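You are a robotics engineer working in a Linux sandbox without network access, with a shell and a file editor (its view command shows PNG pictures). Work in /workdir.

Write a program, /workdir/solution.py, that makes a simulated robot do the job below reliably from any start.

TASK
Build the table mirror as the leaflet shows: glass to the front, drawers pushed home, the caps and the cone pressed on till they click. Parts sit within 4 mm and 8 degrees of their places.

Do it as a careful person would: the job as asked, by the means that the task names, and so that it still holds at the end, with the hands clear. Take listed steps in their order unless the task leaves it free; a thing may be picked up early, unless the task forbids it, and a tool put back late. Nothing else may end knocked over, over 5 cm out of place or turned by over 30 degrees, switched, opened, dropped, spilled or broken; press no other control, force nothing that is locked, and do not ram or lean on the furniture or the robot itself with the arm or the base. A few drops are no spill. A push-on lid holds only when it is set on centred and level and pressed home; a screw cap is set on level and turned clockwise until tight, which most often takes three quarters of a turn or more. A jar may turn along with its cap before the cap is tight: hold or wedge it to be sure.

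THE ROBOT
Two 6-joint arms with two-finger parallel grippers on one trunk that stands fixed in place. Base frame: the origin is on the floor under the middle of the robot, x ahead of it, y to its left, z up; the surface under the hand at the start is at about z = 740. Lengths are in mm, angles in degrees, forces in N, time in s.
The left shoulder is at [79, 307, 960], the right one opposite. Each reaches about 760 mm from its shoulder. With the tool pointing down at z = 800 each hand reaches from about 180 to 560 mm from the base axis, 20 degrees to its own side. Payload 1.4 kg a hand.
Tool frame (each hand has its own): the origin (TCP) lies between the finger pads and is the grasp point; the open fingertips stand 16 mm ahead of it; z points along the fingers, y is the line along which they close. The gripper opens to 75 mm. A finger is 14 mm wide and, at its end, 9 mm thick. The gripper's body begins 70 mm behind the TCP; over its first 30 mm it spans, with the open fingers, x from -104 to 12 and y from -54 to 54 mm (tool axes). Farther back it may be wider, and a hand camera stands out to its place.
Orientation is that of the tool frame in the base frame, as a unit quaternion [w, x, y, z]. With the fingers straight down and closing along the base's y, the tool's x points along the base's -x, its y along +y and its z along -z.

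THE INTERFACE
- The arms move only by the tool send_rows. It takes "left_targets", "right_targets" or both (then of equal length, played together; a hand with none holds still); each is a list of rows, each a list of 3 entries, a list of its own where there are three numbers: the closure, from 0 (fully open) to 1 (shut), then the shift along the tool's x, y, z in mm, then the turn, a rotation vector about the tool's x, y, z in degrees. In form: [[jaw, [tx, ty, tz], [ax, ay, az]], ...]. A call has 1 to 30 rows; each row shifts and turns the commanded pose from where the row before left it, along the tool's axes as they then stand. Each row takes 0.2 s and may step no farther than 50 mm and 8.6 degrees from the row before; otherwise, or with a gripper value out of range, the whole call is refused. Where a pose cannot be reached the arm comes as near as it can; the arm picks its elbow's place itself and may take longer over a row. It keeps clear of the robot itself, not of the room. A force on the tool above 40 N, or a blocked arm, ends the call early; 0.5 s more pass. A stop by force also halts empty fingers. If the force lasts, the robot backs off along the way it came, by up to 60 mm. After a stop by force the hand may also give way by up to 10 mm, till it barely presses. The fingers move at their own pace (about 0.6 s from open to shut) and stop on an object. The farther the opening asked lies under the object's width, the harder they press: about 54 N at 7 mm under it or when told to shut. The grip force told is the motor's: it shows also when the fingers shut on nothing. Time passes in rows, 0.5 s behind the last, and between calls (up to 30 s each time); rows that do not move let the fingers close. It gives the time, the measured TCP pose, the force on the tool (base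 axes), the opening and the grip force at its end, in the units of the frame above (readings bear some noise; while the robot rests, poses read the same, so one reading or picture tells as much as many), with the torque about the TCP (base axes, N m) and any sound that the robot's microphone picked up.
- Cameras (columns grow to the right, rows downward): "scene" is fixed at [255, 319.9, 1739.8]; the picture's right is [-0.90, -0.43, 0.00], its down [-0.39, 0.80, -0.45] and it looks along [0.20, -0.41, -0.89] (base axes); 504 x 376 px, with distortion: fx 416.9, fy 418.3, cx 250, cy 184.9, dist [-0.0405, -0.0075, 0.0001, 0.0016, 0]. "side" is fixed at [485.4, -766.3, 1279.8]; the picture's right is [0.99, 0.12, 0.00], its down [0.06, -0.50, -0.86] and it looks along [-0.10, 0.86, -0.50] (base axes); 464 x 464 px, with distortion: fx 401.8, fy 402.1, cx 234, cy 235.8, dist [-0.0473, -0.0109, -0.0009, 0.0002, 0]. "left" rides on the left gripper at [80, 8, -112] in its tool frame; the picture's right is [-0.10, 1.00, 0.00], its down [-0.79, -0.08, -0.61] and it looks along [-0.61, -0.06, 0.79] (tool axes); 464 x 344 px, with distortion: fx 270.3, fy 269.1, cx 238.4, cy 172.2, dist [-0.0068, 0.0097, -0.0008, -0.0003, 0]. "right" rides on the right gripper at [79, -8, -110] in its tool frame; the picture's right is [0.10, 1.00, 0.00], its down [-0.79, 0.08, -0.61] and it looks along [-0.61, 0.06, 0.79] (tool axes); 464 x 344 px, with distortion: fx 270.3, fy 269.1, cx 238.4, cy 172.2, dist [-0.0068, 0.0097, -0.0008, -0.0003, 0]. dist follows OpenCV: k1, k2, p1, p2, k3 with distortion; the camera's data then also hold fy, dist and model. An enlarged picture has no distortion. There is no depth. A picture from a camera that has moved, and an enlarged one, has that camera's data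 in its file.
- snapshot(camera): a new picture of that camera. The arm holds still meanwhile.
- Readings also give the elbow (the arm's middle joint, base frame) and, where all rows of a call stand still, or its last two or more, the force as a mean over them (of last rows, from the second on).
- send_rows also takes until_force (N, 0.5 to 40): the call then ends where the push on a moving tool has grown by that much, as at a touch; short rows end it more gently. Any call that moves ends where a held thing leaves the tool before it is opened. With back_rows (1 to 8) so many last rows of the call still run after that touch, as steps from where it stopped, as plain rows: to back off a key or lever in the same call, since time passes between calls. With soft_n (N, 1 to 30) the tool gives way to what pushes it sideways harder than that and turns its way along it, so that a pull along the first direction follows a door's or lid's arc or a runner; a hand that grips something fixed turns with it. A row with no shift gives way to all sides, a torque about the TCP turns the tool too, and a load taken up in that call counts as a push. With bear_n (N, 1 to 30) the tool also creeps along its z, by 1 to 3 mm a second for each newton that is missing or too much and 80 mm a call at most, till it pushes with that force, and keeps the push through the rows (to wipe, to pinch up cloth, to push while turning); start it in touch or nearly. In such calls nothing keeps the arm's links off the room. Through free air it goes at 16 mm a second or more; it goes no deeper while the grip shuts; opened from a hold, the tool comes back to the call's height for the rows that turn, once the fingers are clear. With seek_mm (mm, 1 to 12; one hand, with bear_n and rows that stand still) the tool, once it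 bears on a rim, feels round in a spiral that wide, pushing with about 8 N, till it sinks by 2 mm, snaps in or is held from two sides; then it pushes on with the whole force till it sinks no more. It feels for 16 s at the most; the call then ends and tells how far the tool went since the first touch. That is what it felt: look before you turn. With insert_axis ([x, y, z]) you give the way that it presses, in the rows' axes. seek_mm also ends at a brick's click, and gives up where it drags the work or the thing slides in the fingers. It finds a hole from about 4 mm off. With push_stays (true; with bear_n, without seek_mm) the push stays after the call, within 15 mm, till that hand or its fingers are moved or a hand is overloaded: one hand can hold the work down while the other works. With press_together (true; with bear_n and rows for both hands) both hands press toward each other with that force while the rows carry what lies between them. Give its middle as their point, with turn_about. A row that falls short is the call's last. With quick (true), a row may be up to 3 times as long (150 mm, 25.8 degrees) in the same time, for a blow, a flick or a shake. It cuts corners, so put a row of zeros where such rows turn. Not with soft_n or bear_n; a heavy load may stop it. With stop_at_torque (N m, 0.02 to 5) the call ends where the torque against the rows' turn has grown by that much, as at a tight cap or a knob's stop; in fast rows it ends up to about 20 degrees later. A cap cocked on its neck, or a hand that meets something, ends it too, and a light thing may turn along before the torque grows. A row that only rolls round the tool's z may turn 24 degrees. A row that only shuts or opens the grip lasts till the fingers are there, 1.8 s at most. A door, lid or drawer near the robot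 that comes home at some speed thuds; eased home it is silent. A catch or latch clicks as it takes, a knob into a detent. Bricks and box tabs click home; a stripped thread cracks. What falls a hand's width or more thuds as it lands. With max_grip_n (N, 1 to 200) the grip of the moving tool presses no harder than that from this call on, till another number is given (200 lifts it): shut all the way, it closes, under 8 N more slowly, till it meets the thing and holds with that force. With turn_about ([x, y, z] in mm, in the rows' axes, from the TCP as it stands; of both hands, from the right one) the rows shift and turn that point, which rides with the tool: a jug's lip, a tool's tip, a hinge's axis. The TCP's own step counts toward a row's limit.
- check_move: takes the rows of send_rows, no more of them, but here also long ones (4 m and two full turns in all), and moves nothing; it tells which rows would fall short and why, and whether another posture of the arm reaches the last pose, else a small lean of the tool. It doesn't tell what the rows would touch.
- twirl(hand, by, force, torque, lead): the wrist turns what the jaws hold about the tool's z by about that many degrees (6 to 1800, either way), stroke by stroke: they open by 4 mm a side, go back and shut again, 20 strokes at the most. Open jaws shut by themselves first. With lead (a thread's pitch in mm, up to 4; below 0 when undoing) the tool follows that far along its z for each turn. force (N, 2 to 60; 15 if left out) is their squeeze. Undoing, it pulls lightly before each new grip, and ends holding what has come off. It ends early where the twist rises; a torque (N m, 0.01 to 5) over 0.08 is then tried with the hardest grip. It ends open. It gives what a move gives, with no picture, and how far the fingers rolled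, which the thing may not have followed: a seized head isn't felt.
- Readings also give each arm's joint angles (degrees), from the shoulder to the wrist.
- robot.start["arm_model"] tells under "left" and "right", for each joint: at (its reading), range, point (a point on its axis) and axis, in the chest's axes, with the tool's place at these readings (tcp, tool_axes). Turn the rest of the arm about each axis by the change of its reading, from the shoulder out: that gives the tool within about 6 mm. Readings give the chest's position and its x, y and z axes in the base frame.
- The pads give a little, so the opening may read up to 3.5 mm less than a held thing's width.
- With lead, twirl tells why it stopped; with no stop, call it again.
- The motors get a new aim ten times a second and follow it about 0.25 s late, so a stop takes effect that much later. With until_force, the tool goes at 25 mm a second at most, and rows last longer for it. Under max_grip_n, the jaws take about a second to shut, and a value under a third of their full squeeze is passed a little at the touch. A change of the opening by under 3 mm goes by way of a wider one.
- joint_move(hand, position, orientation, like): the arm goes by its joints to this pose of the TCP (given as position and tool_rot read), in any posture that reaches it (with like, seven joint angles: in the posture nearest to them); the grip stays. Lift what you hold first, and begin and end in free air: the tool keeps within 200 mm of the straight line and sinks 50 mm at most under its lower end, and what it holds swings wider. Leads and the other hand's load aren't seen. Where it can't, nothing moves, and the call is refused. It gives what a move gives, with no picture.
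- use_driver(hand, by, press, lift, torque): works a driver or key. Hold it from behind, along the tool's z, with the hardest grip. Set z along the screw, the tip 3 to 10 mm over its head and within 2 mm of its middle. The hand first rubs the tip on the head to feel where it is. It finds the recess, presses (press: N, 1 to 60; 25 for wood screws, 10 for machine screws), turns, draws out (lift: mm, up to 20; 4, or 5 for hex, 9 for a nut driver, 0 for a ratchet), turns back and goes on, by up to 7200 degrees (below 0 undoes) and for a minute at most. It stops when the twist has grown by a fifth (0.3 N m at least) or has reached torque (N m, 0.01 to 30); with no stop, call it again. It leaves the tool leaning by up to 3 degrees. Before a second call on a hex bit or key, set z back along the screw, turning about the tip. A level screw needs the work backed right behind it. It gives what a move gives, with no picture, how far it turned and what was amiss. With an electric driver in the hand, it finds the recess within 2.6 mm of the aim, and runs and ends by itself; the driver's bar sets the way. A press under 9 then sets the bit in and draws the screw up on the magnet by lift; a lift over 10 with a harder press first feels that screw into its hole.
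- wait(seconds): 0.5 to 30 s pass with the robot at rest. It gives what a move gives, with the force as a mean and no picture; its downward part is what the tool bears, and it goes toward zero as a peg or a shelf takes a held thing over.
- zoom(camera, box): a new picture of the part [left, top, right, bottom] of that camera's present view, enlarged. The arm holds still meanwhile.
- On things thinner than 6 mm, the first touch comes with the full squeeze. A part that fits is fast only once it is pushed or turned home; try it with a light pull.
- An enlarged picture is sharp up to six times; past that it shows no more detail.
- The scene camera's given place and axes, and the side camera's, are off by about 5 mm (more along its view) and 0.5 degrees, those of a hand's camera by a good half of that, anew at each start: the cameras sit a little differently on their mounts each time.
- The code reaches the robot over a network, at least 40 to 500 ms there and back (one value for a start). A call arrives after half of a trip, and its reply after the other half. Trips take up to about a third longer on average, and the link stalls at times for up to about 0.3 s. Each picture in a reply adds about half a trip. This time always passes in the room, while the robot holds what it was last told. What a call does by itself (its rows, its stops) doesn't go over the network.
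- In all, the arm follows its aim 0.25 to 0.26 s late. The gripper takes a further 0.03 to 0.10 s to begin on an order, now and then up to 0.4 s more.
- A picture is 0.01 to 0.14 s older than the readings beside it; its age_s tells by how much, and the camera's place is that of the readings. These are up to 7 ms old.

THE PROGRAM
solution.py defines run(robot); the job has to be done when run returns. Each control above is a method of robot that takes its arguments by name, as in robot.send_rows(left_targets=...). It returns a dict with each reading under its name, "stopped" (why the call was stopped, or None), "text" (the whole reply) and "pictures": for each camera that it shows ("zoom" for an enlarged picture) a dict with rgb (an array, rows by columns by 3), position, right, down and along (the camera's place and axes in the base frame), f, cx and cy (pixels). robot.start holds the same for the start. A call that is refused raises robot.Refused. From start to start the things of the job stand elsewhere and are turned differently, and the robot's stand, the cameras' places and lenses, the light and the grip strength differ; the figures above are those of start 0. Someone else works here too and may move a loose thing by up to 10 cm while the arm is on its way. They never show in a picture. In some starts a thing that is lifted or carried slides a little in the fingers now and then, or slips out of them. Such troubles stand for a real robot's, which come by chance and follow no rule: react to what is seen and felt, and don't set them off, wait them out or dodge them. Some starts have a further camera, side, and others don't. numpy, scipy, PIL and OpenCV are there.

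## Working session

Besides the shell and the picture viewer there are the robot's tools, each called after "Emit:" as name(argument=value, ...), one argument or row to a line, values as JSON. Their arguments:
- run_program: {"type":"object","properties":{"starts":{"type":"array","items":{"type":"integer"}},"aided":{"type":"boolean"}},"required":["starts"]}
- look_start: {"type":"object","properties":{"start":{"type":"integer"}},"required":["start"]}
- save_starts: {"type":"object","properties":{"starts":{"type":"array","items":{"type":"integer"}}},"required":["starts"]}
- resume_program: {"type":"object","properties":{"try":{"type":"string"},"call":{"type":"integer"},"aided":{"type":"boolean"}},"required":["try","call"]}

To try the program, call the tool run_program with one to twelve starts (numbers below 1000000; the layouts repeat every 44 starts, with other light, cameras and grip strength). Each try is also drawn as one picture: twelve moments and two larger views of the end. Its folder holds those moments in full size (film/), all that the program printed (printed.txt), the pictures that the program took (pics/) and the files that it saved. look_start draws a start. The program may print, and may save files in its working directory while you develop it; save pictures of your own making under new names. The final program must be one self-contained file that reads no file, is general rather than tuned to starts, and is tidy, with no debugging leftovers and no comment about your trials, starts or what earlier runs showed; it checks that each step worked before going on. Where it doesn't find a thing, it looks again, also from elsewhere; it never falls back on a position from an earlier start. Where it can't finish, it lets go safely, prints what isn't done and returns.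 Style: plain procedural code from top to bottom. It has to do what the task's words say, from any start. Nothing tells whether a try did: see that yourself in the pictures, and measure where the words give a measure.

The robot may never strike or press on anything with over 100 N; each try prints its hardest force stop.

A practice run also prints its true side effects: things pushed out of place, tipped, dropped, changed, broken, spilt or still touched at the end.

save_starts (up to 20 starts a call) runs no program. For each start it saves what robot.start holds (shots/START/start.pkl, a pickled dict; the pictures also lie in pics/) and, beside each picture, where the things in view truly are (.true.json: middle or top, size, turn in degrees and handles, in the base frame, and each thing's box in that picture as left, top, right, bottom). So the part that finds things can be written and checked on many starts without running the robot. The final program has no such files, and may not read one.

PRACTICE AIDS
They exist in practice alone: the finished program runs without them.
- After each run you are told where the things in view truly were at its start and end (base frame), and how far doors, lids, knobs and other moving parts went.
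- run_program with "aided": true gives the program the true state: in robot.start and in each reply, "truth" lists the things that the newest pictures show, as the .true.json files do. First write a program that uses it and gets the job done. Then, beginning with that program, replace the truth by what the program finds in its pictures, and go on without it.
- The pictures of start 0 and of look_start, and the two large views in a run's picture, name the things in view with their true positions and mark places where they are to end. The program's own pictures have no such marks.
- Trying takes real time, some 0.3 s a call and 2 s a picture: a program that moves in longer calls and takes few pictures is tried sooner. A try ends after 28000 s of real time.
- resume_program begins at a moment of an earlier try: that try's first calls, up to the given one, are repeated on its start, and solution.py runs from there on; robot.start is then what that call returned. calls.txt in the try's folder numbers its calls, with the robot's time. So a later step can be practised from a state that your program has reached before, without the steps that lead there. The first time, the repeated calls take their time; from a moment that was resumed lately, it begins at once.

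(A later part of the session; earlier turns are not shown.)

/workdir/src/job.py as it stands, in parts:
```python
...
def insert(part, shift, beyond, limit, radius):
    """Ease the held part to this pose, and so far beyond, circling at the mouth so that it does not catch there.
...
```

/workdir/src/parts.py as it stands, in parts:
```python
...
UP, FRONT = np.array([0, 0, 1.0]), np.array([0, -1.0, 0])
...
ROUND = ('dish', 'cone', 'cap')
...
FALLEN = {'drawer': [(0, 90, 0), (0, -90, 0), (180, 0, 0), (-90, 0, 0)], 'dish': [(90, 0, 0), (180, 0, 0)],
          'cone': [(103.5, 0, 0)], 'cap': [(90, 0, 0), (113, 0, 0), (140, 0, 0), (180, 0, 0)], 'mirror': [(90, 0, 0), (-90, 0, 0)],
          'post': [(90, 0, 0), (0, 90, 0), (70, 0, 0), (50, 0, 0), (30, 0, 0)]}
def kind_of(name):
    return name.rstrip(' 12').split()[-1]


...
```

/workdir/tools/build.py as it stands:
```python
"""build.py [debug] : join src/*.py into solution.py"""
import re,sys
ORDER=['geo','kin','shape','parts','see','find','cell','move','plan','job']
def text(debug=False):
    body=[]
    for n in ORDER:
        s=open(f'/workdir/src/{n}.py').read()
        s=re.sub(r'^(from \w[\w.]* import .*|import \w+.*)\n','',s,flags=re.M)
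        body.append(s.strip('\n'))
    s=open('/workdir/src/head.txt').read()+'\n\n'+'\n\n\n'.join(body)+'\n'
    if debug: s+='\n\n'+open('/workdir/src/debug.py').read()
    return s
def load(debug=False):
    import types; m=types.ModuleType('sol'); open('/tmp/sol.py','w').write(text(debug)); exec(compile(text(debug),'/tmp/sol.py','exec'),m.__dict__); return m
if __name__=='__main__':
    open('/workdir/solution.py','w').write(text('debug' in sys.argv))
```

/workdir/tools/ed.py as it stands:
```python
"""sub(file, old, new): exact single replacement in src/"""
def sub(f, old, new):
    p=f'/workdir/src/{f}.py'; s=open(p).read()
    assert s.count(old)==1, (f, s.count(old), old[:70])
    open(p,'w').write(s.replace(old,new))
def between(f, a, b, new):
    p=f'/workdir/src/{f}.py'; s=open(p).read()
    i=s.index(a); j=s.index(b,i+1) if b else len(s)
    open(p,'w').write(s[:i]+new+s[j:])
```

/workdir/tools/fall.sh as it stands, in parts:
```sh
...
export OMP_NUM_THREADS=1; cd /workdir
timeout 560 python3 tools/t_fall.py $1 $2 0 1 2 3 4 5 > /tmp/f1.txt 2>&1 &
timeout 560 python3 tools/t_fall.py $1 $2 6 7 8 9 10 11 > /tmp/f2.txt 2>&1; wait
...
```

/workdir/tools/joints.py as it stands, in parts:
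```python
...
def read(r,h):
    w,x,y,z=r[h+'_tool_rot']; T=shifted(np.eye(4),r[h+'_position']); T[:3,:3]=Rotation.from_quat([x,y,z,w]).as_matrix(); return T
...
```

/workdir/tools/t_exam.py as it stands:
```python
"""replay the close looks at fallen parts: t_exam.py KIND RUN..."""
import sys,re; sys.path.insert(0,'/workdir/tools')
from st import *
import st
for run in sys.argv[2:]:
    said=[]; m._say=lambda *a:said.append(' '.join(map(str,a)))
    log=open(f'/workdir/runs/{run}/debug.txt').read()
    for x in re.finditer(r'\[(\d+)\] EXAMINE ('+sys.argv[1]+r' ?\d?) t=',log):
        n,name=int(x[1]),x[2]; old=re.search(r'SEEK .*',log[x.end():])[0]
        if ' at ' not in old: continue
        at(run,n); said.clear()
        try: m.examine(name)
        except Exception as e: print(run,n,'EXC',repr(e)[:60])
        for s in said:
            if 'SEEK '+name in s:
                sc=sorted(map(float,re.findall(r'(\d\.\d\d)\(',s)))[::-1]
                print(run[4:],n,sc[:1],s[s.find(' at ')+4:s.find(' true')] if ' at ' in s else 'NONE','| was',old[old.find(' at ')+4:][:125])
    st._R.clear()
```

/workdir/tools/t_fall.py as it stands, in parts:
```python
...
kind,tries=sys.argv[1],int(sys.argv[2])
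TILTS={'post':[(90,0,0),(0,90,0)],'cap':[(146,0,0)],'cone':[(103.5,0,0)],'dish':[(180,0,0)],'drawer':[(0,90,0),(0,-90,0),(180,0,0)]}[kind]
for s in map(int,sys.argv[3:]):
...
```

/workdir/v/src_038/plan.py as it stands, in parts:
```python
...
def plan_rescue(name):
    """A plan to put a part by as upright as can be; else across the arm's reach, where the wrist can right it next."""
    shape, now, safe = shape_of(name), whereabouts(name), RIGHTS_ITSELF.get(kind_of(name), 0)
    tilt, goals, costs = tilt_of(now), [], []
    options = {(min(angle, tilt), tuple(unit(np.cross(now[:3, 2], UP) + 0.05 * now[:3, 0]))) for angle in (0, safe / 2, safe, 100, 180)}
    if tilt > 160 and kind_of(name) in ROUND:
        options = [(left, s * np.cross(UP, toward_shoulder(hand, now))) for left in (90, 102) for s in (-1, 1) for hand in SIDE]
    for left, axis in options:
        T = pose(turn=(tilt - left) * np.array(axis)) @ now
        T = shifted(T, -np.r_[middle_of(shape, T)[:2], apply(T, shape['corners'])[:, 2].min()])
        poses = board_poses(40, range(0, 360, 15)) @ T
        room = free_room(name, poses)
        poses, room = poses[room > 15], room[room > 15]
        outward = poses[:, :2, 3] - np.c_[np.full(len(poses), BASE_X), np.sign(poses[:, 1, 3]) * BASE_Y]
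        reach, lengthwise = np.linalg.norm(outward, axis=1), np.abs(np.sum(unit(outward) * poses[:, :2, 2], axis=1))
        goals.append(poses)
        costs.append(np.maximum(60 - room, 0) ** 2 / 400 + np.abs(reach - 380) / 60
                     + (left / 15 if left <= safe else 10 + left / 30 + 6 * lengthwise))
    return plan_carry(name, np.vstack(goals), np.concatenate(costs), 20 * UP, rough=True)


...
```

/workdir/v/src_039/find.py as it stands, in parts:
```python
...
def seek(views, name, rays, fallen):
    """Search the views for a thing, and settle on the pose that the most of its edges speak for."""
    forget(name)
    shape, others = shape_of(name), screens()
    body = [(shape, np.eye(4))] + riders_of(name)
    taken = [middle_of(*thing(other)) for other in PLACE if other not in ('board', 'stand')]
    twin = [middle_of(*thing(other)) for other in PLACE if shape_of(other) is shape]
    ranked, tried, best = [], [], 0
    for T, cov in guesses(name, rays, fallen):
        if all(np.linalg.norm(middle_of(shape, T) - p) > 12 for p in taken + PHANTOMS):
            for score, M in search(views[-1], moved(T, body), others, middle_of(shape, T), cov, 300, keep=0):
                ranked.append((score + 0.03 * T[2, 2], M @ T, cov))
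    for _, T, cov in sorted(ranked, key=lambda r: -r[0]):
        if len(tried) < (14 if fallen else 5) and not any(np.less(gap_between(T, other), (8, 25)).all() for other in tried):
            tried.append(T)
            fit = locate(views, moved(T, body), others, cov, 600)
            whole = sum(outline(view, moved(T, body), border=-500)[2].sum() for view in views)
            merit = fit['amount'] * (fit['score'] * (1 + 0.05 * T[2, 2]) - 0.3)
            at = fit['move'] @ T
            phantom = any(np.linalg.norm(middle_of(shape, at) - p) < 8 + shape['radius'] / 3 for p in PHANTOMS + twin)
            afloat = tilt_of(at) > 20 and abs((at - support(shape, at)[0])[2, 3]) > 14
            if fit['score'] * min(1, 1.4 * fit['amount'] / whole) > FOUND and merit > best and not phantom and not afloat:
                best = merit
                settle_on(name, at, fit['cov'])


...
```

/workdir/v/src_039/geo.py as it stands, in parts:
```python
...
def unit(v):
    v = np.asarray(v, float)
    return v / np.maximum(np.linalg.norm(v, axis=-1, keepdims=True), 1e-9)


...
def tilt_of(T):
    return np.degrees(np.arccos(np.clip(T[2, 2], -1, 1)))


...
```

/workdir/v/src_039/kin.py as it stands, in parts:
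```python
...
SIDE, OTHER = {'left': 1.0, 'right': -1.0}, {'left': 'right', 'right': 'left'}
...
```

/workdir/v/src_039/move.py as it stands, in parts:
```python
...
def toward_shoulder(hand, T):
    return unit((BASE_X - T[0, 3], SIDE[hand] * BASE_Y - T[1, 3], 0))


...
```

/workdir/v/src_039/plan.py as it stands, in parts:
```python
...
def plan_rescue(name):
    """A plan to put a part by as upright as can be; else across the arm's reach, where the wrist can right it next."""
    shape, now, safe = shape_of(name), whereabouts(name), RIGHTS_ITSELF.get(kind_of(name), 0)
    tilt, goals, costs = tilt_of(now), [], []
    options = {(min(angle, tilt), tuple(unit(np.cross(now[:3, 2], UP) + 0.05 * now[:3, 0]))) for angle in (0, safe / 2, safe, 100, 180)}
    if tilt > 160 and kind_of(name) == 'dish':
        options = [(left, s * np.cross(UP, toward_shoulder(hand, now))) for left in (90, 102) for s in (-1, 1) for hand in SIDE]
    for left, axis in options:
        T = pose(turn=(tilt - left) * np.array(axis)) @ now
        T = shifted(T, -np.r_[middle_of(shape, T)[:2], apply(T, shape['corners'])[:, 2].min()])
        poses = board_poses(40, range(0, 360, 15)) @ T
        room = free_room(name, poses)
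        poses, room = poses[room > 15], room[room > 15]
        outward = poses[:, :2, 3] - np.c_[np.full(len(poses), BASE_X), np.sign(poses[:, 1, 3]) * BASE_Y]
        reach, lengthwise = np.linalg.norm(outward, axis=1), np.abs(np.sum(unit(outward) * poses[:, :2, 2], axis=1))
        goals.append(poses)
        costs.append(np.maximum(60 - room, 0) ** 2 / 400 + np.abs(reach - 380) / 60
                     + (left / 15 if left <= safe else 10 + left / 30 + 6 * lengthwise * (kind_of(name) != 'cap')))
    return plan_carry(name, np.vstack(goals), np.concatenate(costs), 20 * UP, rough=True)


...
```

```bash
cd /workdir; cat src/see.py
```

```text
from shape import *
from scipy.linalg import block_diag


# ---------------------------------------------------------------- pictures and outline matching

def make_view(pic):
    """A picture without distortion, as a view."""
    rgb = np.ascontiguousarray(pic['rgb'])
    K = np.array([[pic['f'], 0, pic['cx']], [0, pic.get('fy', pic['f']), pic['cy']], [0, 0, 1.0]])
    if pic.get('dist') is not None:
        maps = cv2.initUndistortRectifyMap(K, np.array(pic['dist'], float), None, K, rgb.shape[1::-1], cv2.CV_32F)
        rgb = cv2.remap(rgb, *maps, cv2.INTER_LINEAR, borderMode=cv2.BORDER_REPLICATE)
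    u, _, vt = np.linalg.svd(np.c_[pic['right'], pic['down'], pic['along']])
    told = shifted(np.eye(4), pic['position'])
    told[:3, :3] = u @ vt
    return view_of(rgb, K, told)


def view_of(rgb, K, told):
    """A picture with its camera and its gradients."""
    tone = cv2.GaussianBlur(np.log(rgb.astype(np.float32) + 25), (0, 0), 0.8)
    tone = 2.0 * tone - tone.mean(axis=2, keepdims=True)
    gx, gy = (cv2.Sobel(tone, cv2.CV_32F, *d, scale=1 / 8) for d in ((1, 0), (0, 1)))
    floor = max(0.006, 2.5 * float(np.median(np.sqrt((gx * gx + gy * gy).mean(axis=2)))))
    return {'rgb': rgb, 'K': K, 'told': told, 'cam': told, 'gx': gx, 'gy': gy, 'floor': floor, 'cast': (0, 0),
            'size': np.array(rgb.shape[1::-1])}


def project(view, pts):
    c = apply(inv(view['cam']), pts)
    depth = np.maximum(c[..., 2], 1.0)
    return c[..., :2] / depth[..., None] * np.diag(view['K'])[:2] + view['K'][:2, 2], depth


def at_height(view, uv, z):
    """Where the rays through the pixels meet a level plane."""
    rays = np.c_[(uv - view['K'][:2, 2]) / np.diag(view['K'])[:2], np.ones(len(uv))] @ view['cam'][:3, :3].T
    eye = view['cam'][:3, 3]
    return eye + rays * ((z - eye[2]) / np.minimum(rays[:, 2], -0.05))[:, None]


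def in_picture(view, uv, border=3):
    return ((uv >= border) & (uv <= view['size'] - 1 - border)).all(axis=-1)


def unhidden(view, pts, own, others):
    eye = view['cam'][:3, 3]
    keep = np.arange(len(pts))
    for (shape, T), grow in [(o, -0.25) for o in own] + [(o[:2], o[2]) for o in others]:
        keep = keep[~hidden_by(shape, T, eye, pts[keep], grow)]
    return keep


def outline(view, things, others=(), spacing=4.0, border=3):
    """Points on the edges of (shape, pose) things that the view shows: place, direction, weight, thing."""
    parts = []
    for k, (shape, T) in enumerate(things):
        sight = unit(apply(inv(T), view['cam'][:3, 3]) - shape['edge'])
        a, b = np.sum(sight * shape['n1'], axis=1), np.sum(sight * shape['n2'], axis=1)
        rim = a * b < 0
        i = np.flatnonzero(rim | (shape['sharp'] & (np.minimum(a, b) > 0.1)))
        pts, way = apply(T, shape['edge'][i]), shape['way'][i] @ T[:3, :3].T
        uv, depth = project(view, pts)
        span = np.linalg.norm(project(view, pts + way)[0] - uv, axis=1) * shape['length'][i]
        span[~in_picture(view, uv, border) | (depth < 20)] = 0
        chosen = np.diff(np.cumsum(np.minimum(span / spacing, 1)) // 1, prepend=0) > 0
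        weight = np.where(rim[i], 1.0, 0.5) * np.clip(span / spacing, 1, 3)
        parts.append(np.c_[pts, way, weight, np.full(len(i), k)][chosen])
    rows = np.vstack(parts)
    rows = rows[unhidden(view, rows[:, :3], things, others)]
    return rows[:, :3], rows[:, 3:6], rows[:, 6], rows[:, 7].astype(int)


def edge_normals(view, pts, way):
    uv = project(view, pts)[0]
    t = unit(project(view, pts + 0.1 * way)[0] - uv)
    return uv, np.c_[-t[:, 1], t[:, 0]]


def edge_strength(view, gx, gy, nx, ny):
    """How clearly there is an edge across the normal, and the raw gradient."""
    across = np.sqrt(np.mean((gx * nx + gy * ny) ** 2, axis=-1))
    along = np.sqrt(np.mean((gy * nx - gx * ny) ** 2, axis=-1))
    g = np.maximum(across - 1.5 * along, 0)
    return g / (g + 2 * view['floor']), across


def edges_near(view, uv, normal, reach):
    """Offsets (px) and strengths of the edges met along each normal."""
    steps = np.arange(-reach - 1, reach + 2, dtype=np.float32)
    side = np.c_[normal[:, 1], -normal[:, 0]]
    gx = gy = 0
    for s in (-1.5, 0, 1.5):
        at = ((uv + s * side)[:, None] + steps[None, :, None] * normal[:, None]).astype(np.float32)
        gx = gx + cv2.remap(view['gx'], at, None, cv2.INTER_LINEAR) / 3
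        gy = gy + cv2.remap(view['gy'], at, None, cv2.INTER_LINEAR) / 3
    strength, g = edge_strength(view, gx, gy, normal[:, 0, None, None], normal[:, 1, None, None])
    a, b, c = g[:, :-2], g[:, 1:-1], g[:, 2:]
    peak = (b > a) & (b >= c) & (strength[:, 1:-1] > 0.2)
    offset = steps[1:-1] + np.where(peak, 0.5 * (a - c) / np.minimum(a - 2 * b + c, -1e-9), 0)
    return offset, np.where(peak, strength[:, 1:-1], 0)


def best_edges(offset, strength, expected, sigma):
    like = strength ** 2 * np.exp(-0.5 * ((offset - expected[:, None]) / sigma[:, None]) ** 2)
    i, j = np.arange(len(like)), like.argmax(axis=1)
    return offset[i, j], strength[i, j], like[i, j]


def pixel_slopes(view, pts, normal, pivot):
    """Pixels along the normals for each mm of shift and each degree of turn about the pivot."""
    R = view['cam'][:3, :3]
    c = (pts - view['cam'][:3, 3]) @ R
    n = normal * np.diag(view['K'])[:2]
    d = (np.c_[n, -np.sum(n * c[:, :2], axis=1) / c[:, 2]] / c[:, 2:]) @ R.T
    return np.c_[d, np.radians(np.cross(pts - pivot, d))]


def motion(x, pivot):
    return pose(pivot + x[:3], x[3:]) @ pose(-pivot)


def as_vector(M, pivot):
    return np.r_[apply(M, pivot) - pivot, rotvec(M)]


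def adjust(views, bodies, slacks, others, pivot, cov, start=None, blur=(3, 2, 1.4, 1.1)):
    """Lay the edges of bodies, each a list of (shape, pose) things, on those in the views of one camera.

    The bodies share one motion about the pivot (covariance cov: the camera's error), and each has one of
    its own about its middle (covariances slacks); start holds first guesses of these motions.
    Gives the motions and their covariances, and each thing's amount of edges in view and matched share.
    """
    prior = block_diag(*[np.linalg.inv(c) for c in [cov] + list(slacks)])
    pivots = np.array([pivot] + [middle_of(*body[0]) for body in bodies])
    body_of = np.repeat(np.arange(len(bodies)), [len(body) for body in bodies]) + 1
    moves = list(start or [np.eye(4)] * len(pivots))
    info, share, amount = prior, np.zeros(len(body_of)), np.zeros(len(body_of))
    for sigma in blur:
        now = [thing for body, M in zip(bodies, moves[1:]) for thing in moved(moves[0] @ M, body)]
        centres = np.array([apply(M, p) for M, p in zip(moves, pivots)])
        rows = []
        for view in views:
            pts, way, weight, owner = outline(view, now, others)
            if len(pts):
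                uv, normal = edge_normals(view, pts, way)
                J = np.zeros((len(pts), len(pivots), 6))
                J[:, 0] = pixel_slopes(view, pts, normal, centres[0])
                J[np.arange(len(pts)), body_of[owner]] = pixel_slopes(
                    view, pts, normal, apply(moves[0], centres[body_of[owner]]))
                noise = np.hypot(0.9, 0.25 * view['K'][0, 0] / project(view, pts)[1])
                rows.append((J.reshape(len(pts), -1), weight, owner, noise)
                            + edges_near(view, uv, normal, int(3 * sigma * noise.max()) + 3))
        if not rows:
            break
        widest = max(row[4].shape[1] for row in rows)
        rows = [row[:4] + tuple(np.pad(a, ((0, 0), (0, widest - a.shape[1]))) for a in row[4:]) for row in rows]
        J, weight, owner, noise, offset, strength = (np.concatenate(x) for x in zip(*rows))
        x0 = np.concatenate([as_vector(M, p) for M, p in zip(moves, pivots)])
        x = np.zeros(len(x0))
        for _ in range(4):
            found, clear, like = best_edges(offset, strength, J @ x, sigma * noise)
            w = 0.25 * weight * like / noise ** 2
            info = prior + J.T @ (w[:, None] * J)
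            x = np.linalg.solve(info, J.T @ (w * found) - prior @ x0)
        moves = [motion(d, p) @ M for d, p, M in zip(x.reshape(-1, 6), centres, moves)]
        fits = np.minimum(clear / 0.5, 1) * np.exp(-0.5 * ((found - J @ x) / (1.3 * noise)) ** 2)
        amount = np.bincount(owner, weight, len(body_of))
        share = np.bincount(owner, weight * fits, len(body_of)) / np.maximum(amount, 1e-6)
    full = np.linalg.inv(info)
    return {'moves': moves, 'covs': [full[i:i + 6, i:i + 6] for i in range(0, len(full), 6)],
            'share': share, 'amount': amount}


def spread(*sigmas):
    return np.diag(np.square(np.array(sigmas, float)))


def cov_about(cov, T, point):
    """A covariance of motions in the frame T, as one in base axes about the point."""
    J = block_diag(T[:3, :3], T[:3, :3])
    J[:3, 3:] = np.radians(np.cross(T[:3, :3].T, point - T[:3, 3])).T
    return J @ cov @ J.T


EXACT = spread(*[0.001] * 6)


# ---------------------------------------------------------------- coarse search by edges and colours

# log(red / green), log(blue / green) and their spreads
COLOURS = {'white': (0.03, -0.05, 0.05, 0.06), 'felt': (-0.11, -0.16, 0.06, 0.07), 'gold': (0.21, -0.52, 0.12, 0.2),
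           'yellow': (0.16, -0.72, 0.11, 0.2), 'blue': (-0.52, 0.28, 0.22, 0.14), 'green': (-0.5, -0.18, 0.16, 0.11),
           'pink': (0.52, 0.14, 0.2, 0.13), 'purple': (0.19, 0.46, 0.12, 0.22), 'rose': (0.3, 0.05, 0.12, 0.08),
           'wood': (0.18, -0.28, 0.08, 0.1), 'black': (0.0, 0.0, 0.12, 0.16)}
DIRECTIONS = 8
LAYER = {name: DIRECTIONS + i for i, name in enumerate(COLOURS)}


def chroma(rgb):
    """log(red / green), log(blue / green) and the light; in the dark the cameras overstate the first two."""
    tone = np.log(cv2.GaussianBlur(rgb.astype(np.float32), (0, 0), 0.7) + 4)
    light = tone.max(axis=2)
    boost = 1 + 0.45 * np.clip(4.3 - light, 0, 1.3)
    return (tone[..., 0] - tone[..., 1]) / boost, (tone[..., 2] - tone[..., 1]) / boost, light


def colour_map(view, name):
    if 'chroma' not in view:
        view['chroma'] = chroma(view['rgb'])
    a, b, light = view['chroma']
    a0, b0, sa, sb = COLOURS[name]

    def likeness(strength):
        da, db = (a - view['cast'][0]) / strength - a0, (b - view['cast'][1]) / strength - b0
        return np.exp(-((da / sa) ** 2 + (db / sb) ** 2) ** 2 / 6)

    like = likeness(1)
    if name == 'blue':     # it pales where it shines
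        like = np.maximum(like, likeness(0.32) * (light > 4.6))
    if name == 'black':
        return np.maximum(like * np.clip((4.6 - light) / 0.4, 0, 1), light < 3.3).astype(np.float32)
    dark = (4.1 if name == 'white' else 3.5) - 0.6 * view.get('shaded', False)
    glare = 0.0 if name == 'felt' else 0.5 * (view['rgb'].min(axis=2) > 232)
    return np.maximum(like * np.clip((light - dark) / 0.4, 0, 1), glare).astype(np.float32)


def score_layers(view, soft, masked):
    """Edge strength by direction and likeness to each colour, softened; a rim and the mask say nothing."""
    if 'layers' not in view:
        xx, xy, yy = ((a * b).mean(axis=2) for a, b in ((view['gx'],) * 2, (view['gx'], view['gy']), (view['gy'],) * 2))
        edges = []
        for a in np.arange(DIRECTIONS) * np.pi / DIRECTIONS:
            c, s = float(np.cos(a)), float(np.sin(a))
            across = np.maximum(xx * c * c + 2 * xy * c * s + yy * s * s, 0)
            g = np.maximum(np.sqrt(across) - 1.5 * np.sqrt(np.maximum(xx + yy - across, 0)), 0)
            edges.append(g * g / (g * g + 4 * view['floor'] ** 2))
        view['layers'] = {0: edges + [colour_map(view, name) for name in COLOURS]}
    if (soft, masked) not in view['layers']:
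        disc = cv2.getStructuringElement(cv2.MORPH_ELLIPSE, (2 * int(soft * 0.7) + 1,) * 2)
        layers = [cv2.GaussianBlur(cv2.dilate(m, disc) if i < DIRECTIONS else m, (0, 0), 0.6 * soft)
                  for i, m in enumerate(view['layers'][0])]
        layers = np.pad(np.array(layers, np.float32), ((0, 0), (1, 1), (1, 1)), constant_values=0.3)
        if masked and 'mask' in view:
            layers[:, 1:-1, 1:-1][:, view['mask']] = 0.3
        view['layers'][soft, masked] = layers
    return view['layers'][soft, masked]


def skin_points(view, things, others, count, border=2):
    """Up to count points on each thing's visible skin, with their colours' layers and their things."""
    rows = []
    for k, (shape, T) in enumerate(things):
        sight = unit(apply(inv(T), view['cam'][:3, 3]) - shape['skin'])
        pts = apply(T, shape['skin'])
        uv, depth = project(view, pts)
        facing = np.sum(sight * shape['skin_normal'], axis=1) > 0.2
        i = np.flatnonzero(facing & in_picture(view, uv, border) & (depth > 20))
        i = i[np.isin(shape['skin_colour'][i], list(LAYER))]
        for colour in np.unique(shape['skin_colour'][i]):
            j = i[shape['skin_colour'][i] == colour]
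            j = j[::int(np.sqrt(len(i) * len(j)) / count) + 1]
            rows.append(np.c_[pts[j], np.full(len(j), LAYER[colour]), np.full(len(j), k)])
    rows = np.vstack(rows + [np.zeros((0, 5))])
    rows = rows[unhidden(view, rows[:, :3], things, others)]
    return rows[:, :3], rows[:, 3].astype(int), rows[:, 4].astype(int)


def search(view, things, others, pivot, cov, tries=3000, masked=True, keep=3):
    """The best few (score, motion) for the things, drawn at random with covariance cov.

    They are then improved step by step; with keep 0 the best draw is given as it is.
    """
    rng = np.random.default_rng(1)
    root = np.linalg.cholesky(cov)
    pts, way, weight, _ = outline(view, things, others, 6.0, -30)
    skin, colour, _ = skin_points(view, things, others, 60, -30)
    if len(pts) < 6:
        return []
    thin, lean = slice(None, None, len(pts) // 260 + 1), slice(None, None, len(skin) // 140 + 1)
    pts, way, weight, skin, colour = pts[thin], way[thin], weight[thin], skin[lean], colour[lean]
    normal = edge_normals(view, pts, way)[1]
    layer = np.r_[np.round(np.arctan2(normal[:, 1], normal[:, 0]) / np.pi * DIRECTIONS).astype(int) % DIRECTIONS, colour]
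    slopes = pixel_slopes(view, pts, normal, pivot) @ root
    sight = slopes.T @ slopes / len(pts)
    weight = np.r_[0.6 * weight / weight.sum(), np.full(len(skin), 0.4 / max(len(skin), 1))].astype(np.float32)
    pts = (np.vstack([pts, skin]) - pivot).astype(np.float32)
    back, (width, height), K = inv(view['cam']), view['size'], view['K'].astype(np.float32)

    def scores(z, soft):
        layers = score_layers(view, soft, masked)
        x = z @ root.T
        R = (back[:3, :3] @ Rotation.from_rotvec(np.radians(x[:, 3:])).as_matrix()).astype(np.float32)
        c = R @ pts.T + apply(back, pivot + x[:, :3]).astype(np.float32)[:, :, None]
        depth = np.maximum(c[:, 2], 1)
        u = np.clip(c[:, 0] / depth * K[0, 0] + K[0, 2] + 1.5, 0, width + 1).astype(np.int32)
        v = np.clip(c[:, 1] / depth * K[1, 1] + K[1, 2] + 1.5, 0, height + 1).astype(np.int32)
        return layers[layer, v, u] @ weight - 0.003 * np.sum(z * z, axis=1)

    scatter = np.sqrt(np.trace(sight))
    soft = 6.0 if scatter > 16 else 3.0 if scatter > 5 else 1.5
    z = np.vstack([np.zeros((1, 6)), 1.2 * rng.standard_normal((tries, 6))])
    first = scores(z, soft)
    if not keep:
        return [(first.max(), motion(root @ z[first.argmax()], pivot))]
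    z = z[np.argsort(-first)[:max(3, tries // 150)]]
    while soft >= 1.5:
        step = np.linalg.cholesky(np.linalg.inv(4 * np.eye(6) + sight / (0.6 * soft) ** 2))
        for shrink in (1.0, 1.0, 0.6, 0.35):
            trial = z[:, None] + shrink * rng.standard_normal((len(z), 30, 6)) @ step.T
            trial[:, 0] = z
            s = scores(trial.reshape(-1, 6), soft).reshape(len(z), -1)
            z, best = trial[np.arange(len(z)), s.argmax(axis=1)], s.max(axis=1)
        order = np.argsort(-best)[:max(3, len(z) * 2 // 3)]
        z, best, soft = z[order], best[order], soft / 2
    chosen = []
    for i in range(len(z)):
        if all((z[i] - z[j]) @ sight @ (z[i] - z[j]) > 4 for j in chosen):
            chosen.append(i)
    return [(best[i], motion(root @ z[i], pivot)) for i in chosen[:keep]]


def colour_share(view, things, others):
    """How much of the things' visible skin has the colours that it should have."""
    pts, layer, _ = skin_points(view, things, others, 150)
    if len(pts) < 5:
        return 0.0
    u, v = np.round(project(view, pts)[0]).astype(int).T
    like = score_layers(view, 1.5, False)[layer, v + 1, u + 1]
    return float(np.average(like, weights=np.bincount(layer)[layer] ** -0.7))


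def locate(views, body, others, cov, tries=1500, masked=True):
    """Search for a body round its supposed pose, first in the last view: its motion and how well it fits."""
    pivot = middle_of(*body[0])
    best = {'move': np.eye(4), 'cov': cov, 'share': 0.0, 'amount': 0.0, 'colour': 0.0, 'score': 0.0}
    for _, M in search(views[-1], body, others, pivot, cov, tries, masked):
        fit = adjust(views, [body], [cov], others, pivot, EXACT, [np.eye(4), M], (2, 1.4, 1.1))
        colour = colour_share(views[-1], moved(fit['moves'][1], body), others)
        share = fit['share'] @ fit['amount'] / max(fit['amount'].sum(), 1)
        score = share * (0.3 + 0.7 * colour)
        if score > best['score']:
            best = {'move': fit['moves'][1], 'cov': fit['covs'][1], 'share': share, 'amount': fit['amount'].sum(),
                    'colour': colour, 'score': score}
    return best
```

```bash
cd /workdir; python3 - <<'E'
import sys; sys.path.insert(0,'tools')
from ed import *
sub('plan',"""    tilt, goals, costs = tilt_of(now), [], []
    options = {(min(angle, tilt), tuple(unit(np.cross(now[:3, 2], UP) + 0.05 * now[:3, 0]))) for angle in (0, safe / 2, safe, 100, 180)}
    if tilt > 160 and kind_of(name) == 'dish':
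        options = [(left, s * np.cross(UP, toward_shoulder(hand, now))) for left in (90, 102) for s in (-1, 1) for hand in SIDE]
""","""    tilt, flank, goals, costs = tilt_of(now), 112 if kind_of(name) == 'cap' else 100, [], []
    options = {(min(angle, tilt), tuple(unit(np.cross(now[:3, 2], UP) + 0.05 * now[:3, 0]))) for angle in (0, safe / 2, safe, flank, 180)}
    if tilt > 160 and kind_of(name) in ROUND:
        options = [(flank + more, s * np.cross(UP, toward_shoulder(hand, now))) for more in (-10, 2) for s in (-1, 1) for hand in SIDE]
""")
sub('plan',"""6 * lengthwise * (kind_of(name) != 'cap')))""","""6 * lengthwise))""")
s=open('tools/t_fall.py').read()
s=s.replace("'cap':[(146,0,0)]","'cap':[(146,0,0),(180,0,0),(112,0,0)]")
open('tools/t_fall.py','w').write(s)
E
python3 tools/build.py debug; export OMP_NUM_THREADS=1; time timeout 500 python3 tools/t_exam.py cap 039_start142 039_start143 | cut -c1-260
```

```text
start142 52 [0.56] [324.5 107.7 758.8] up [-0. -0.  1.] t0 | was [324.5 107.7 758.8] up [-0. -0.  1.] t0 true [([395.0, -80.0, 759.0], 0), ([323.0, 108.0, 751.0], 178)]
start142 78 [0.77] [373.1 107.3 759.6] up [ 0.1  0.5 -0.8] t147 | was [373.1 107.3 759.6] up [ 0.1  0.5 -0.8] t147 true [([371.0, 107.0, 760.0], 146), ([323.0, 108.0, 751.0], 179)]
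start142 103 [0.7] [403.  140.1 760.8] up [-1.   0.3  0.2] t81 | was [404.2 139.5 759.5] up [ 0.1 -0.2 -1. ] t170 true [([402.0, 140.0, 759.0], 180), ([323.0, 108.0, 751.0], 180)]
start142 130 [0.68] [360.8 -95.7 760.3] up [ 0.2 -0.9 -0.4] t112 | was [360.8 -95.7 760.4] up [ 0.2 -0.9 -0.4] t112 true [([360.0, -96.0, 760.0], 112), ([323.0, 108.0, 751.0], 180)]
start143 49 [0.63] [ 379.4 -227.6  760.7] up [ 0.3 -0.5 -0.8] t147 | was [ 379.4 -227.6  760.6] up [ 0.3 -0.5 -0.8] t147 true [([380.0, -227.0, 760.0], 146), ([453.0, -202.0, 759.0], 0)]
start143 74 [0.55] [ 405.5 -144.5  760.9] up [-1.   0.1  0.1] t84 | was [ 406.5 -144.7  760.1] up [ 0.  -0.1 -1. ] t175 true [([407.0, -144.0, 759.0], 180), ([453.0, -202.0, 759.0], 0)]
start143 90 [0.79] [ 405.9 -144.7  760.1] up [ 0.  0. -1.] t178 | was [ 405.9 -144.7  760.2] up [ 0. -0. -1.] t177 true [([407.0, -144.0, 759.0], 180), ([453.0, -202.0, 759.0], 0)]
start143 119 [0.48] [ 408.4 -145.2  760.3] up [ 0.  0. -1.] t178 | was [ 407.3 -145.1  761.9] up [-0.8  0.5  0.3] t74 true [([409.0, -145.0, 759.0], 180), ([453.0, -202.0, 759.0], 0)]
start143 138 [0.77] [ 408.4 -145.6  759.9] up [ 0. -0. -1.] t178 | was [ 408.3 -145.9  760.1] up [ 0.1 -0.2 -1. ] t168 true [([409.0, -145.0, 759.0], 180), ([453.0, -202.0, 759.0], 0)]
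start143 169 [0.7] [ 389.5 -158.2  761.4] up [ 0.7  0.5 -0.4] t114 | was [ 389.5 -158.2  761.3] up [ 0.7  0.5 -0.4] t114 true [([391.0, -158.0, 761.0], 113), ([453.0, -202.0, 759.0], 0)]
start143 194 [0.66] [ 416.8 -140.1  759.8] up [ 0.  0. -1.] t178 | was [ 416.7 -140.1  759.8] up [ 0. -0. -1.] t178 true [([418.0, -140.0, 759.0], 180), ([453.0, -202.0, 759.0], 0)]
start143 218 [0.54] [ 359.3 -200.8  758.9] up [ 0. -0.  1.] t0 | was [ 359.3 -200.8  758.9] up [ 0. -0.  1.] t0 true [([418.0, -140.0, 759.0], 180), ([363.0, -202.0, 753.0], 129)]
start143 244 [0.74] [ 442.2 -147.3  759.8] up [ 0.  0. -1.] t178 | was [ 442.4 -147.1  760.1] up [ 0.2  0.1 -1. ] t166 true [([443.0, -147.0, 759.0], 180), ([363.0, -202.0, 753.0], 129)]
start143 272 [0.54] [ 446.  -181.2  762.6] up [-0.8  0.6 -0.1] t95 | was [ 446.  -181.2  762.6] up [-0.8  0.6 -0.1] t95 true [([449.0, -182.0, 759.0], 180), ([364.0, -202.0, 753.0], 130)]
real	0m27.156s
user	0m26.342s
sys	0m0.748s
```

```bash
cd /workdir; python3 - <<'E'
import sys; sys.path.insert(0,'tools')
from ed import *
sub('parts',"'cap': [(90, 0, 0), (113, 0, 0), (140, 0, 0), (180, 0, 0)]","'cap': [(113, 0, 0), (140, 0, 0), (180, 0, 0)]")
E
python3 tools/build.py debug; export OMP_NUM_THREADS=1; time timeout 500 python3 tools/t_exam.py cap 039_start142 039_start143 | sed 's/| was.*true/|/' | cut -c1-260; cat src/debug.py | head -150
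```

```text
start142 52 [0.56] [324.5 107.7 758.8] up [-0. -0.  1.] t0 | [([395.0, -80.0, 759.0], 0), ([323.0, 108.0, 751.0], 178)]
start142 78 [0.77] [373.1 107.3 759.6] up [ 0.1  0.5 -0.8] t147 | [([371.0, 107.0, 760.0], 146), ([323.0, 108.0, 751.0], 179)]
start142 103 [0.62] [402.5 139.3 760.8] up [-0.9 -0.4 -0.1] t95 | [([402.0, 140.0, 759.0], 180), ([323.0, 108.0, 751.0], 180)]
start142 130 [0.7] [360.8 -95.7 760.3] up [ 0.2 -0.9 -0.4] t112 | [([360.0, -96.0, 760.0], 112), ([323.0, 108.0, 751.0], 180)]
start143 49 [0.64] [ 379.4 -227.7  760.7] up [ 0.3 -0.5 -0.8] t147 | [([380.0, -227.0, 760.0], 146), ([453.0, -202.0, 759.0], 0)]
start143 74 [0.53] [ 402.8 -142.9  764.6] up [-0.8  0.5 -0.1] t94 | [([407.0, -144.0, 759.0], 180), ([453.0, -202.0, 759.0], 0)]
start143 90 [0.79] [ 405.9 -144.7  760.1] up [ 0.  0. -1.] t178 | [([407.0, -144.0, 759.0], 180), ([453.0, -202.0, 759.0], 0)]
start143 119 [0.48] [ 408.4 -145.2  760.3] up [ 0.  0. -1.] t178 | [([409.0, -145.0, 759.0], 180), ([453.0, -202.0, 759.0], 0)]
start143 138 [0.77] [ 408.4 -145.6  759.9] up [ 0. -0. -1.] t178 | [([409.0, -145.0, 759.0], 180), ([453.0, -202.0, 759.0], 0)]
start143 169 [0.7] [ 389.6 -158.2  761.3] up [ 0.7  0.5 -0.4] t114 | [([391.0, -158.0, 761.0], 113), ([453.0, -202.0, 759.0], 0)]
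start143 194 [0.69] [ 416.8 -140.   759.8] up [ 0.  0. -1.] t178 | [([418.0, -140.0, 759.0], 180), ([453.0, -202.0, 759.0], 0)]
start143 218 [0.58] [ 362.3 -202.2  753.3] up [ 0.7 -0.2 -0.7] t136 | [([418.0, -140.0, 759.0], 180), ([363.0, -202.0, 753.0], 129)]
start143 244 [0.74] [ 442.2 -147.3  759.8] up [ 0.  0. -1.] t178 | [([443.0, -147.0, 759.0], 180), ([363.0, -202.0, 753.0], 129)]
start143 272 [0.44] [ 445.1 -180.4  764.2] up [-0.7  0.6 -0.3] t106 | [([449.0, -182.0, 759.0], 180), ([364.0, -202.0, 753.0], 130)]
# ================================================================ development only
import pickle as _pk, time as _time, os as _os, traceback as _tb, zlib as _zl
np.set_printoptions(precision=1, suppress=True, linewidth=220)
_D = {'n': 0, 'log': None, 'rec': None, 'truth': {}, 'looks': 0, 't0': _time.time(), 'views': [], 'depth': 0}


def _say(*a):
    if _D['log'] is None:
        _D['log'] = open('debug.txt', 'w')
    print(f"[{_D['n']}]", *a, file=_D['log'], flush=True)


def _truth_of(name):
    key = {'chest': 'chest', 'mirror': 'round', 'drawer': name.split()[0] + ' mini', 'post': 'mirror post', 'cap': 'post cap',
           'dish': 'dish', 'cone': 'cone', 'stand': 'stand', 'board': 'board'}[kind_of(name)]
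    return [t for t in _D.get('last', []) if key in t['name']]


def _rel(name, T):
    """estimate and truth in the chest's frame"""
    if 'chest' not in PLACE and HELD.get('name') != 'chest':
        return ''
    C = PLACE.get('chest', T)
    mid = lambda n, X: apply(X, (0, 0, 37) if n == 'chest' else shape_of(n)['middle'])
    est = mid(name, T)
    if name == 'chest':
        tr = _truth_of(name)
        return f"est {est} y{yaw_of(T):.1f} t{tilt_of(T):.1f}" + (f" true {tr[0]['centre']} y{tr[0]['yaw']} t{tr[0]['tilt']}" if tr else '')
    out = f"inchest {apply(inv(C), T[:3, 3])} r{rotvec(inv(C) @ T)}"
    tc, tr = _truth_of('chest'), _truth_of(name)
    if tc and tr:
        off = np.array(tc[0]['centre']) - mid('chest', C)
        t = min(tr, key=lambda t: np.linalg.norm(t['centre'] - off - est))
        out += f" err {(est + off - t['centre']) @ C[:3, :3]} ttilt {t.get('tilt')}"
    return out


_command = command
def command(control, **kw):
    if not _os.environ.get('REPLAY'):
        with open('states.pkl', 'ab') as f:
            _pk.dump((_D['n'], {k: v for k, v in JOB.items() if k not in ('robot', 'now', 'views', 'screens', 'first')}, ARM, HELD, SEATED, PLACE, DOUBT, DONE, UNSURE), f)
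    _D['n'] += 1
    r = _command(control, **kw)
    if _D['rec'] is None:
        _D['rec'] = open('replies.pkl', 'wb') if not _os.environ.get('REPLAY') else False
        if _D['rec']:
            _pk.dump(JOB['robot'].start, _D['rec'])
    if _D['rec']:
        slim = dict(r, pictures={c: dict(p, rgb=cv2.imencode('.png', p['rgb'])[1]) for c, p in r.get('pictures', {}).items()})
        _pk.dump((control, kw, slim), _D['rec']); _D['rec'].flush()
    if r.get('truth'):
        _D['last'] = r['truth']
    if control in ('send_rows', 'wait'):
        h = 'left' if 'left_targets' in kw else 'right'
        rows = kw.get(h + '_targets', [])
        opts = {k: v for k, v in kw.items() if 'targets' not in k}
        extra = {k: v for k, v in r.items() if not k.startswith(('left', 'right', 'chest')) and k not in ('text', 'clock', 'pictures', 'truth') and v}
        net = np.sum([row[1] for row in rows], axis=0) @ read_pose(h)[:3, :3].T if rows else 0
        _say(f"  {h[0]} {len(rows)} d{net} {opts or ''} p{np.array(r[h + '_position'])} F{np.array(r[h + '_force'])} gap {r[h + '_finger_gap']} {extra or ''}")
    return r


_take_view = take_view
def take_view(camera, box=None):
    v = _take_view(camera, box)
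    _D['views'].append(v)
    return v


def _overlay(view, things, others, text=''):
    im = view['rgb'][..., ::-1].copy()
    if things:
        pts, _, _, owner = outline(view, things, others, 5)
        for p in project(view, pts)[0]:
            cv2.circle(im, (int(p[0] * 16), int(p[1] * 16)), 8, (0, 255, 255), -1, cv2.LINE_AA, 4)
    cv2.putText(im, text, (3, 14), 0, 0.45, (255, 255, 255), 1)
    return im


_match_room = match_room
def match_room(*a):
    _D['fit'] = _match_room(*a)
    return _D['fit']


_locate = locate
def locate(*a, **k):
    r = _locate(*a, **k)
    _D.setdefault('loc', []).append(f"{r['score']:.2f}({r['share']:.2f},{r['colour']:.2f},{r['amount']:.0f})")
    return r


_look = look
def look(hand, name='board', *a, **k):
    _D['views'], _D['loc'], _D['fit'] = [], [], None
    before, was, held = tool_pose(hand), dict(PLACE), HELD.get('T')
    t = _time.time()
    verdict = _look(hand, name, *a, **k)
    T, fit = tool_pose(hand), _D['fit']
    _say(f"LOOK {hand[0]} {name} {verdict} fix {as_vector(T @ inv(before), T[:3, 3])[:3]}"
         + (f" m {fit['matched']:.0f}/{fit['amount'].sum():.0f}" if fit else ''), *_D['loc'])
    if name != 'board' and verdict == 'found':
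        d = as_vector(PLACE[name] @ inv(was[name]), middle_of(*thing(name)))
        _say(f"   {name} moved{' MUCH' if abs(d).max() > 2 else ''} {d} {_rel(name, PLACE[name])}")
    if HELD.get('hand') == hand:
        d = as_vector(HELD['T'] @ inv(held), np.zeros(3))
        _say(f"   held {HELD['name']} slid{' MUCH' if abs(d).max() > 2.5 else ''} {d} {_rel(HELD['name'], T @ HELD['T'])}")
    ims = [_overlay(v, [thing(n) for n in PLACE] + load_of(hand, T), [p + (1.0,) for h in SIDE for p in gripper_at(tool_pose(h), read_gap(h))],
                    f"{_D['n']} {name}") for v in JOB['views']]
    _os.makedirs('dbg', exist_ok=True)
    cv2.imwrite(f"dbg/{_D['n']:04d}.jpg", np.hstack([im[:344] if len(im) >= 344 else np.pad(im, ((0, 344 - len(im)), (0, 0), (0, 0))) for im in ims]), [1, 90])
    return verdict


_look_across = look_across
def look_across(hand, near):
    _D['views'], _D['loc'] = [], []
    before = held_pose()
    _look_across(hand, near)
    d = as_vector(held_pose() @ inv(before), near.mean(axis=0)).reshape(2, 3) @ PLACE['chest'][:3, :3]
    _say(f"ACROSS {hand[0]}", *_D['loc'], f"held {HELD['name']} by {d.ravel()} {_rel(HELD['name'], held_pose())}")
    h = HELD['hand']
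    cv2.imwrite(f"dbg/{_D['n']:04d}.jpg", _overlay(_D['views'][0], [thing(n) for n in PLACE] + load_of(h, tool_pose(h)),
                [p + (1.0,) for h in SIDE for p in gripper_at(tool_pose(h), read_gap(h))], f"{_D['n']} across"), [1, 90])


_measure = measure
def measure(name, *a):
    _D['loc'] = []
    at, score, plain = _measure(name, *a)
    _say('MEASURE', name, plain, *_D['loc'], 'NONE' if score < FOUND else
         f"off {middle_of(shape_of(name), at) - middle_of(shape_of(name), seat_near(name, at))} " + _rel(name, PLACE['chest'] @ at))
    return at, score, plain


_push = push
def push(hand, *a, **k):
    lag = _push(hand, *a, **k)
    _say('   lag', lag @ PLACE['chest'][:3, :3] if 'chest' in PLACE else lag)
    return lag


_went_in = went_in
def went_in(name, *a):
    r = _went_in(name, *a)
    _say('WENT_IN' if r else 'STUCK', name, JOB['heard'].split())
    return r


real	0m29.531s
user	0m28.822s
sys	0m0.704s
```

```bash
cd /workdir; python3 - <<'E'
import sys; sys.path.insert(0,'tools')
from ed import *
sub('find',"ranked.append((score + 0.03 * T[2, 2], M @ T, cov))","ranked.append((score + 0.03 * T[2, 2] + 0.15 * (kind_of(name) in ROUND and tilt_of(T) > 179), M @ T, cov))")
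E
python3 tools/build.py debug; export OMP_NUM_THREADS=1; time timeout 500 python3 tools/t_exam.py cap 039_start142 039_start143 | sed 's/| was.*true/|/' | cut -c1-260; sed -n 150,220p src/debug.py; ls runs/039_start142/dbg | tr '\n' ' '
```

```text
start142 52 [0.59] [324.7 107.7 751.1] up [ 0.1 -0.  -1. ] t176 | [([395.0, -80.0, 759.0], 0), ([323.0, 108.0, 751.0], 178)]
start142 78 [0.77] [373.1 107.3 759.6] up [ 0.1  0.5 -0.8] t147 | [([371.0, 107.0, 760.0], 146), ([323.0, 108.0, 751.0], 179)]
start142 103 [0.81] [404.3 139.9 759.2] up [ 0.  0. -1.] t178 | [([402.0, 140.0, 759.0], 180), ([323.0, 108.0, 751.0], 180)]
start142 130 [0.7] [360.8 -95.7 760.3] up [ 0.2 -0.9 -0.4] t112 | [([360.0, -96.0, 760.0], 112), ([323.0, 108.0, 751.0], 180)]
start143 49 [0.64] [ 379.4 -227.7  760.7] up [ 0.3 -0.5 -0.8] t147 | [([380.0, -227.0, 760.0], 146), ([453.0, -202.0, 759.0], 0)]
start143 74 [0.6] [ 406.5 -144.4  759.7] up [ 0.  0. -1.] t179 | [([407.0, -144.0, 759.0], 180), ([453.0, -202.0, 759.0], 0)]
start143 90 [0.79] [ 405.9 -144.7  760.1] up [ 0.  0. -1.] t178 | [([407.0, -144.0, 759.0], 180), ([453.0, -202.0, 759.0], 0)]
start143 119 [0.48] [ 408.4 -145.2  760.3] up [ 0.  0. -1.] t178 | [([409.0, -145.0, 759.0], 180), ([453.0, -202.0, 759.0], 0)]
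start143 138 [0.77] [ 408.4 -145.6  759.9] up [ 0. -0. -1.] t178 | [([409.0, -145.0, 759.0], 180), ([453.0, -202.0, 759.0], 0)]
start143 169 [0.7] [ 389.6 -158.2  761.3] up [ 0.7  0.5 -0.4] t114 | [([391.0, -158.0, 761.0], 113), ([453.0, -202.0, 759.0], 0)]
start143 194 [0.66] [ 416.8 -140.1  759.8] up [ 0.  0. -1.] t178 | [([418.0, -140.0, 759.0], 180), ([453.0, -202.0, 759.0], 0)]
start143 218 [0.58] [ 362.3 -202.2  753.3] up [ 0.7 -0.2 -0.7] t136 | [([418.0, -140.0, 759.0], 180), ([363.0, -202.0, 753.0], 129)]
start143 244 [0.74] [ 442.2 -147.3  759.8] up [ 0.  0. -1.] t178 | [([443.0, -147.0, 759.0], 180), ([363.0, -202.0, 753.0], 129)]
start143 272 [0.44] [ 445.1 -180.4  764.2] up [-0.7  0.6 -0.3] t106 | [([449.0, -182.0, 759.0], 180), ([364.0, -202.0, 753.0], 130)]

_take_stock = take_stock
def take_stock(view, names):
    _D['loc'] = []
    r = _take_stock(view, names)
    _say('STOCK missing', [n for n in names if n not in PLACE], '; '.join(f"{n} {_rel(n, PLACE[n])}" for n in PLACE if n == 'chest'))
    _os.makedirs('dbg', exist_ok=True)
    cv2.imwrite(f"dbg/{_D['n']:04d}s.jpg", _overlay(view, [thing(n) for n in PLACE], []), [1, 90])
    return r


_seek = seek
def seek(views, name, *a):
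    _D['loc'] = []
    _seek(views, name, *a)
    _say('SEEK', name, len(views), *_D['loc'], f"at {middle_of(*thing(name))} up {PLACE[name][:3, 2]} t{tilt_of(PLACE[name]):.0f} true "
         + str([(t['centre'], t['tilt']) for t in _truth_of(name)]) if name in PLACE else 'NONE')
    if len(views) > 1 or 'told' in views[0] and views[0].get('shaded'):
        cv2.imwrite(f"dbg/{_D['n']:04d}e.jpg", np.hstack([_overlay(v, [thing(name)] if name in PLACE else [], [], name) for v in views]), [1, 90])


def _traced(name):
    inner = globals()[name]
    def outer(*a, **k):
        _say(name.upper(), *[x for x in a if isinstance(x, str)],
             *[f"{x['hand']} pitch {x['way']['pitch']} w {x['way']['width']} cost {x['cost']:.1f}"
               for x in a if isinstance(x, dict) and 'way' in x], f"t={_time.time() - _D['t0']:.0f}")
        try:
            return inner(*a, **k)
        except Trouble as e:
            if not getattr(e, 'said', False):
                _say('TROUBLE', e); e.said = True
            raise
        except Exception as e:
            if not getattr(e, 'said', False):
                _say('CRASH', _tb.format_exc()); e.said = True
            raise
    globals()[name] = outer


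for _n in ('survey', 'calibrate', 'take', 'approach', 'line_up', 'let_go', 'put_down', 'set_chest', 'push_home', 'bring', 'recover', 'inspect', 'centre_mirror', 'next_step', 'examine'):
    if _n in globals():
        _traced(_n)

def restore(robot, run_dir, n):
    """state of an earlier try after its call n"""
    with open(f'/workdir/runs/{run_dir}/states.pkl', 'rb') as f:
        while True:
            st = _pk.load(f)
            if st[0] == n:
                break
    for store, saved in zip((JOB, ARM, HELD, SEATED, PLACE, DOUBT, DONE, UNSURE), st[1:]):
        store.clear()
        store.update(saved)
    JOB.update(robot=robot, now=robot.start, heard='', troubles=0); JOB.setdefault('drops', {}); JOB.setdefault('tight', []); JOB.setdefault('casts', {}); JOB.setdefault('first', {})
    _D['n'] = n
    cv2.setNumThreads(1)
    if 'left_position' not in robot.start:
        command('wait', seconds=0.5)


_run = run
def run(robot):
    try:
        if _os.path.exists('/workdir/hook.py'):
            exec(open('/workdir/hook.py').read(), globals())
        _run(robot)
    except Exception:
        _say(_tb.format_exc())
        print('CRASH', _tb.format_exc().splitlines()[-1])
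    _say(f"END t={_time.time() - _D['t0']:.0f} cpu={_time.process_time():.0f}")
0011s.jpg 0015.jpg 0019.jpg 0021.jpg 0026.jpg 0030.jpg 0032.jpg 0037.jpg 0039.jpg 0045.jpg 0048.jpg 0056.jpg 0059.jpg 0059e.jpg 0062.jpg 0064.jpg 0071.jpg 0074.jpg 0081.jpg 0084.jpg 0084e.jpg 0087.jpg 0089.jpg 0094.jpg 0097.jpg 0106.jpg 0109.jpg 0109e.jpg 0114.jpg 0116.jpg 0121.jpg 0124.jpg 0133.jpg 0136.jpg 0136e.jpg 
real	0m29.061s
user	0m28.431s
sys	0m0.608s
```

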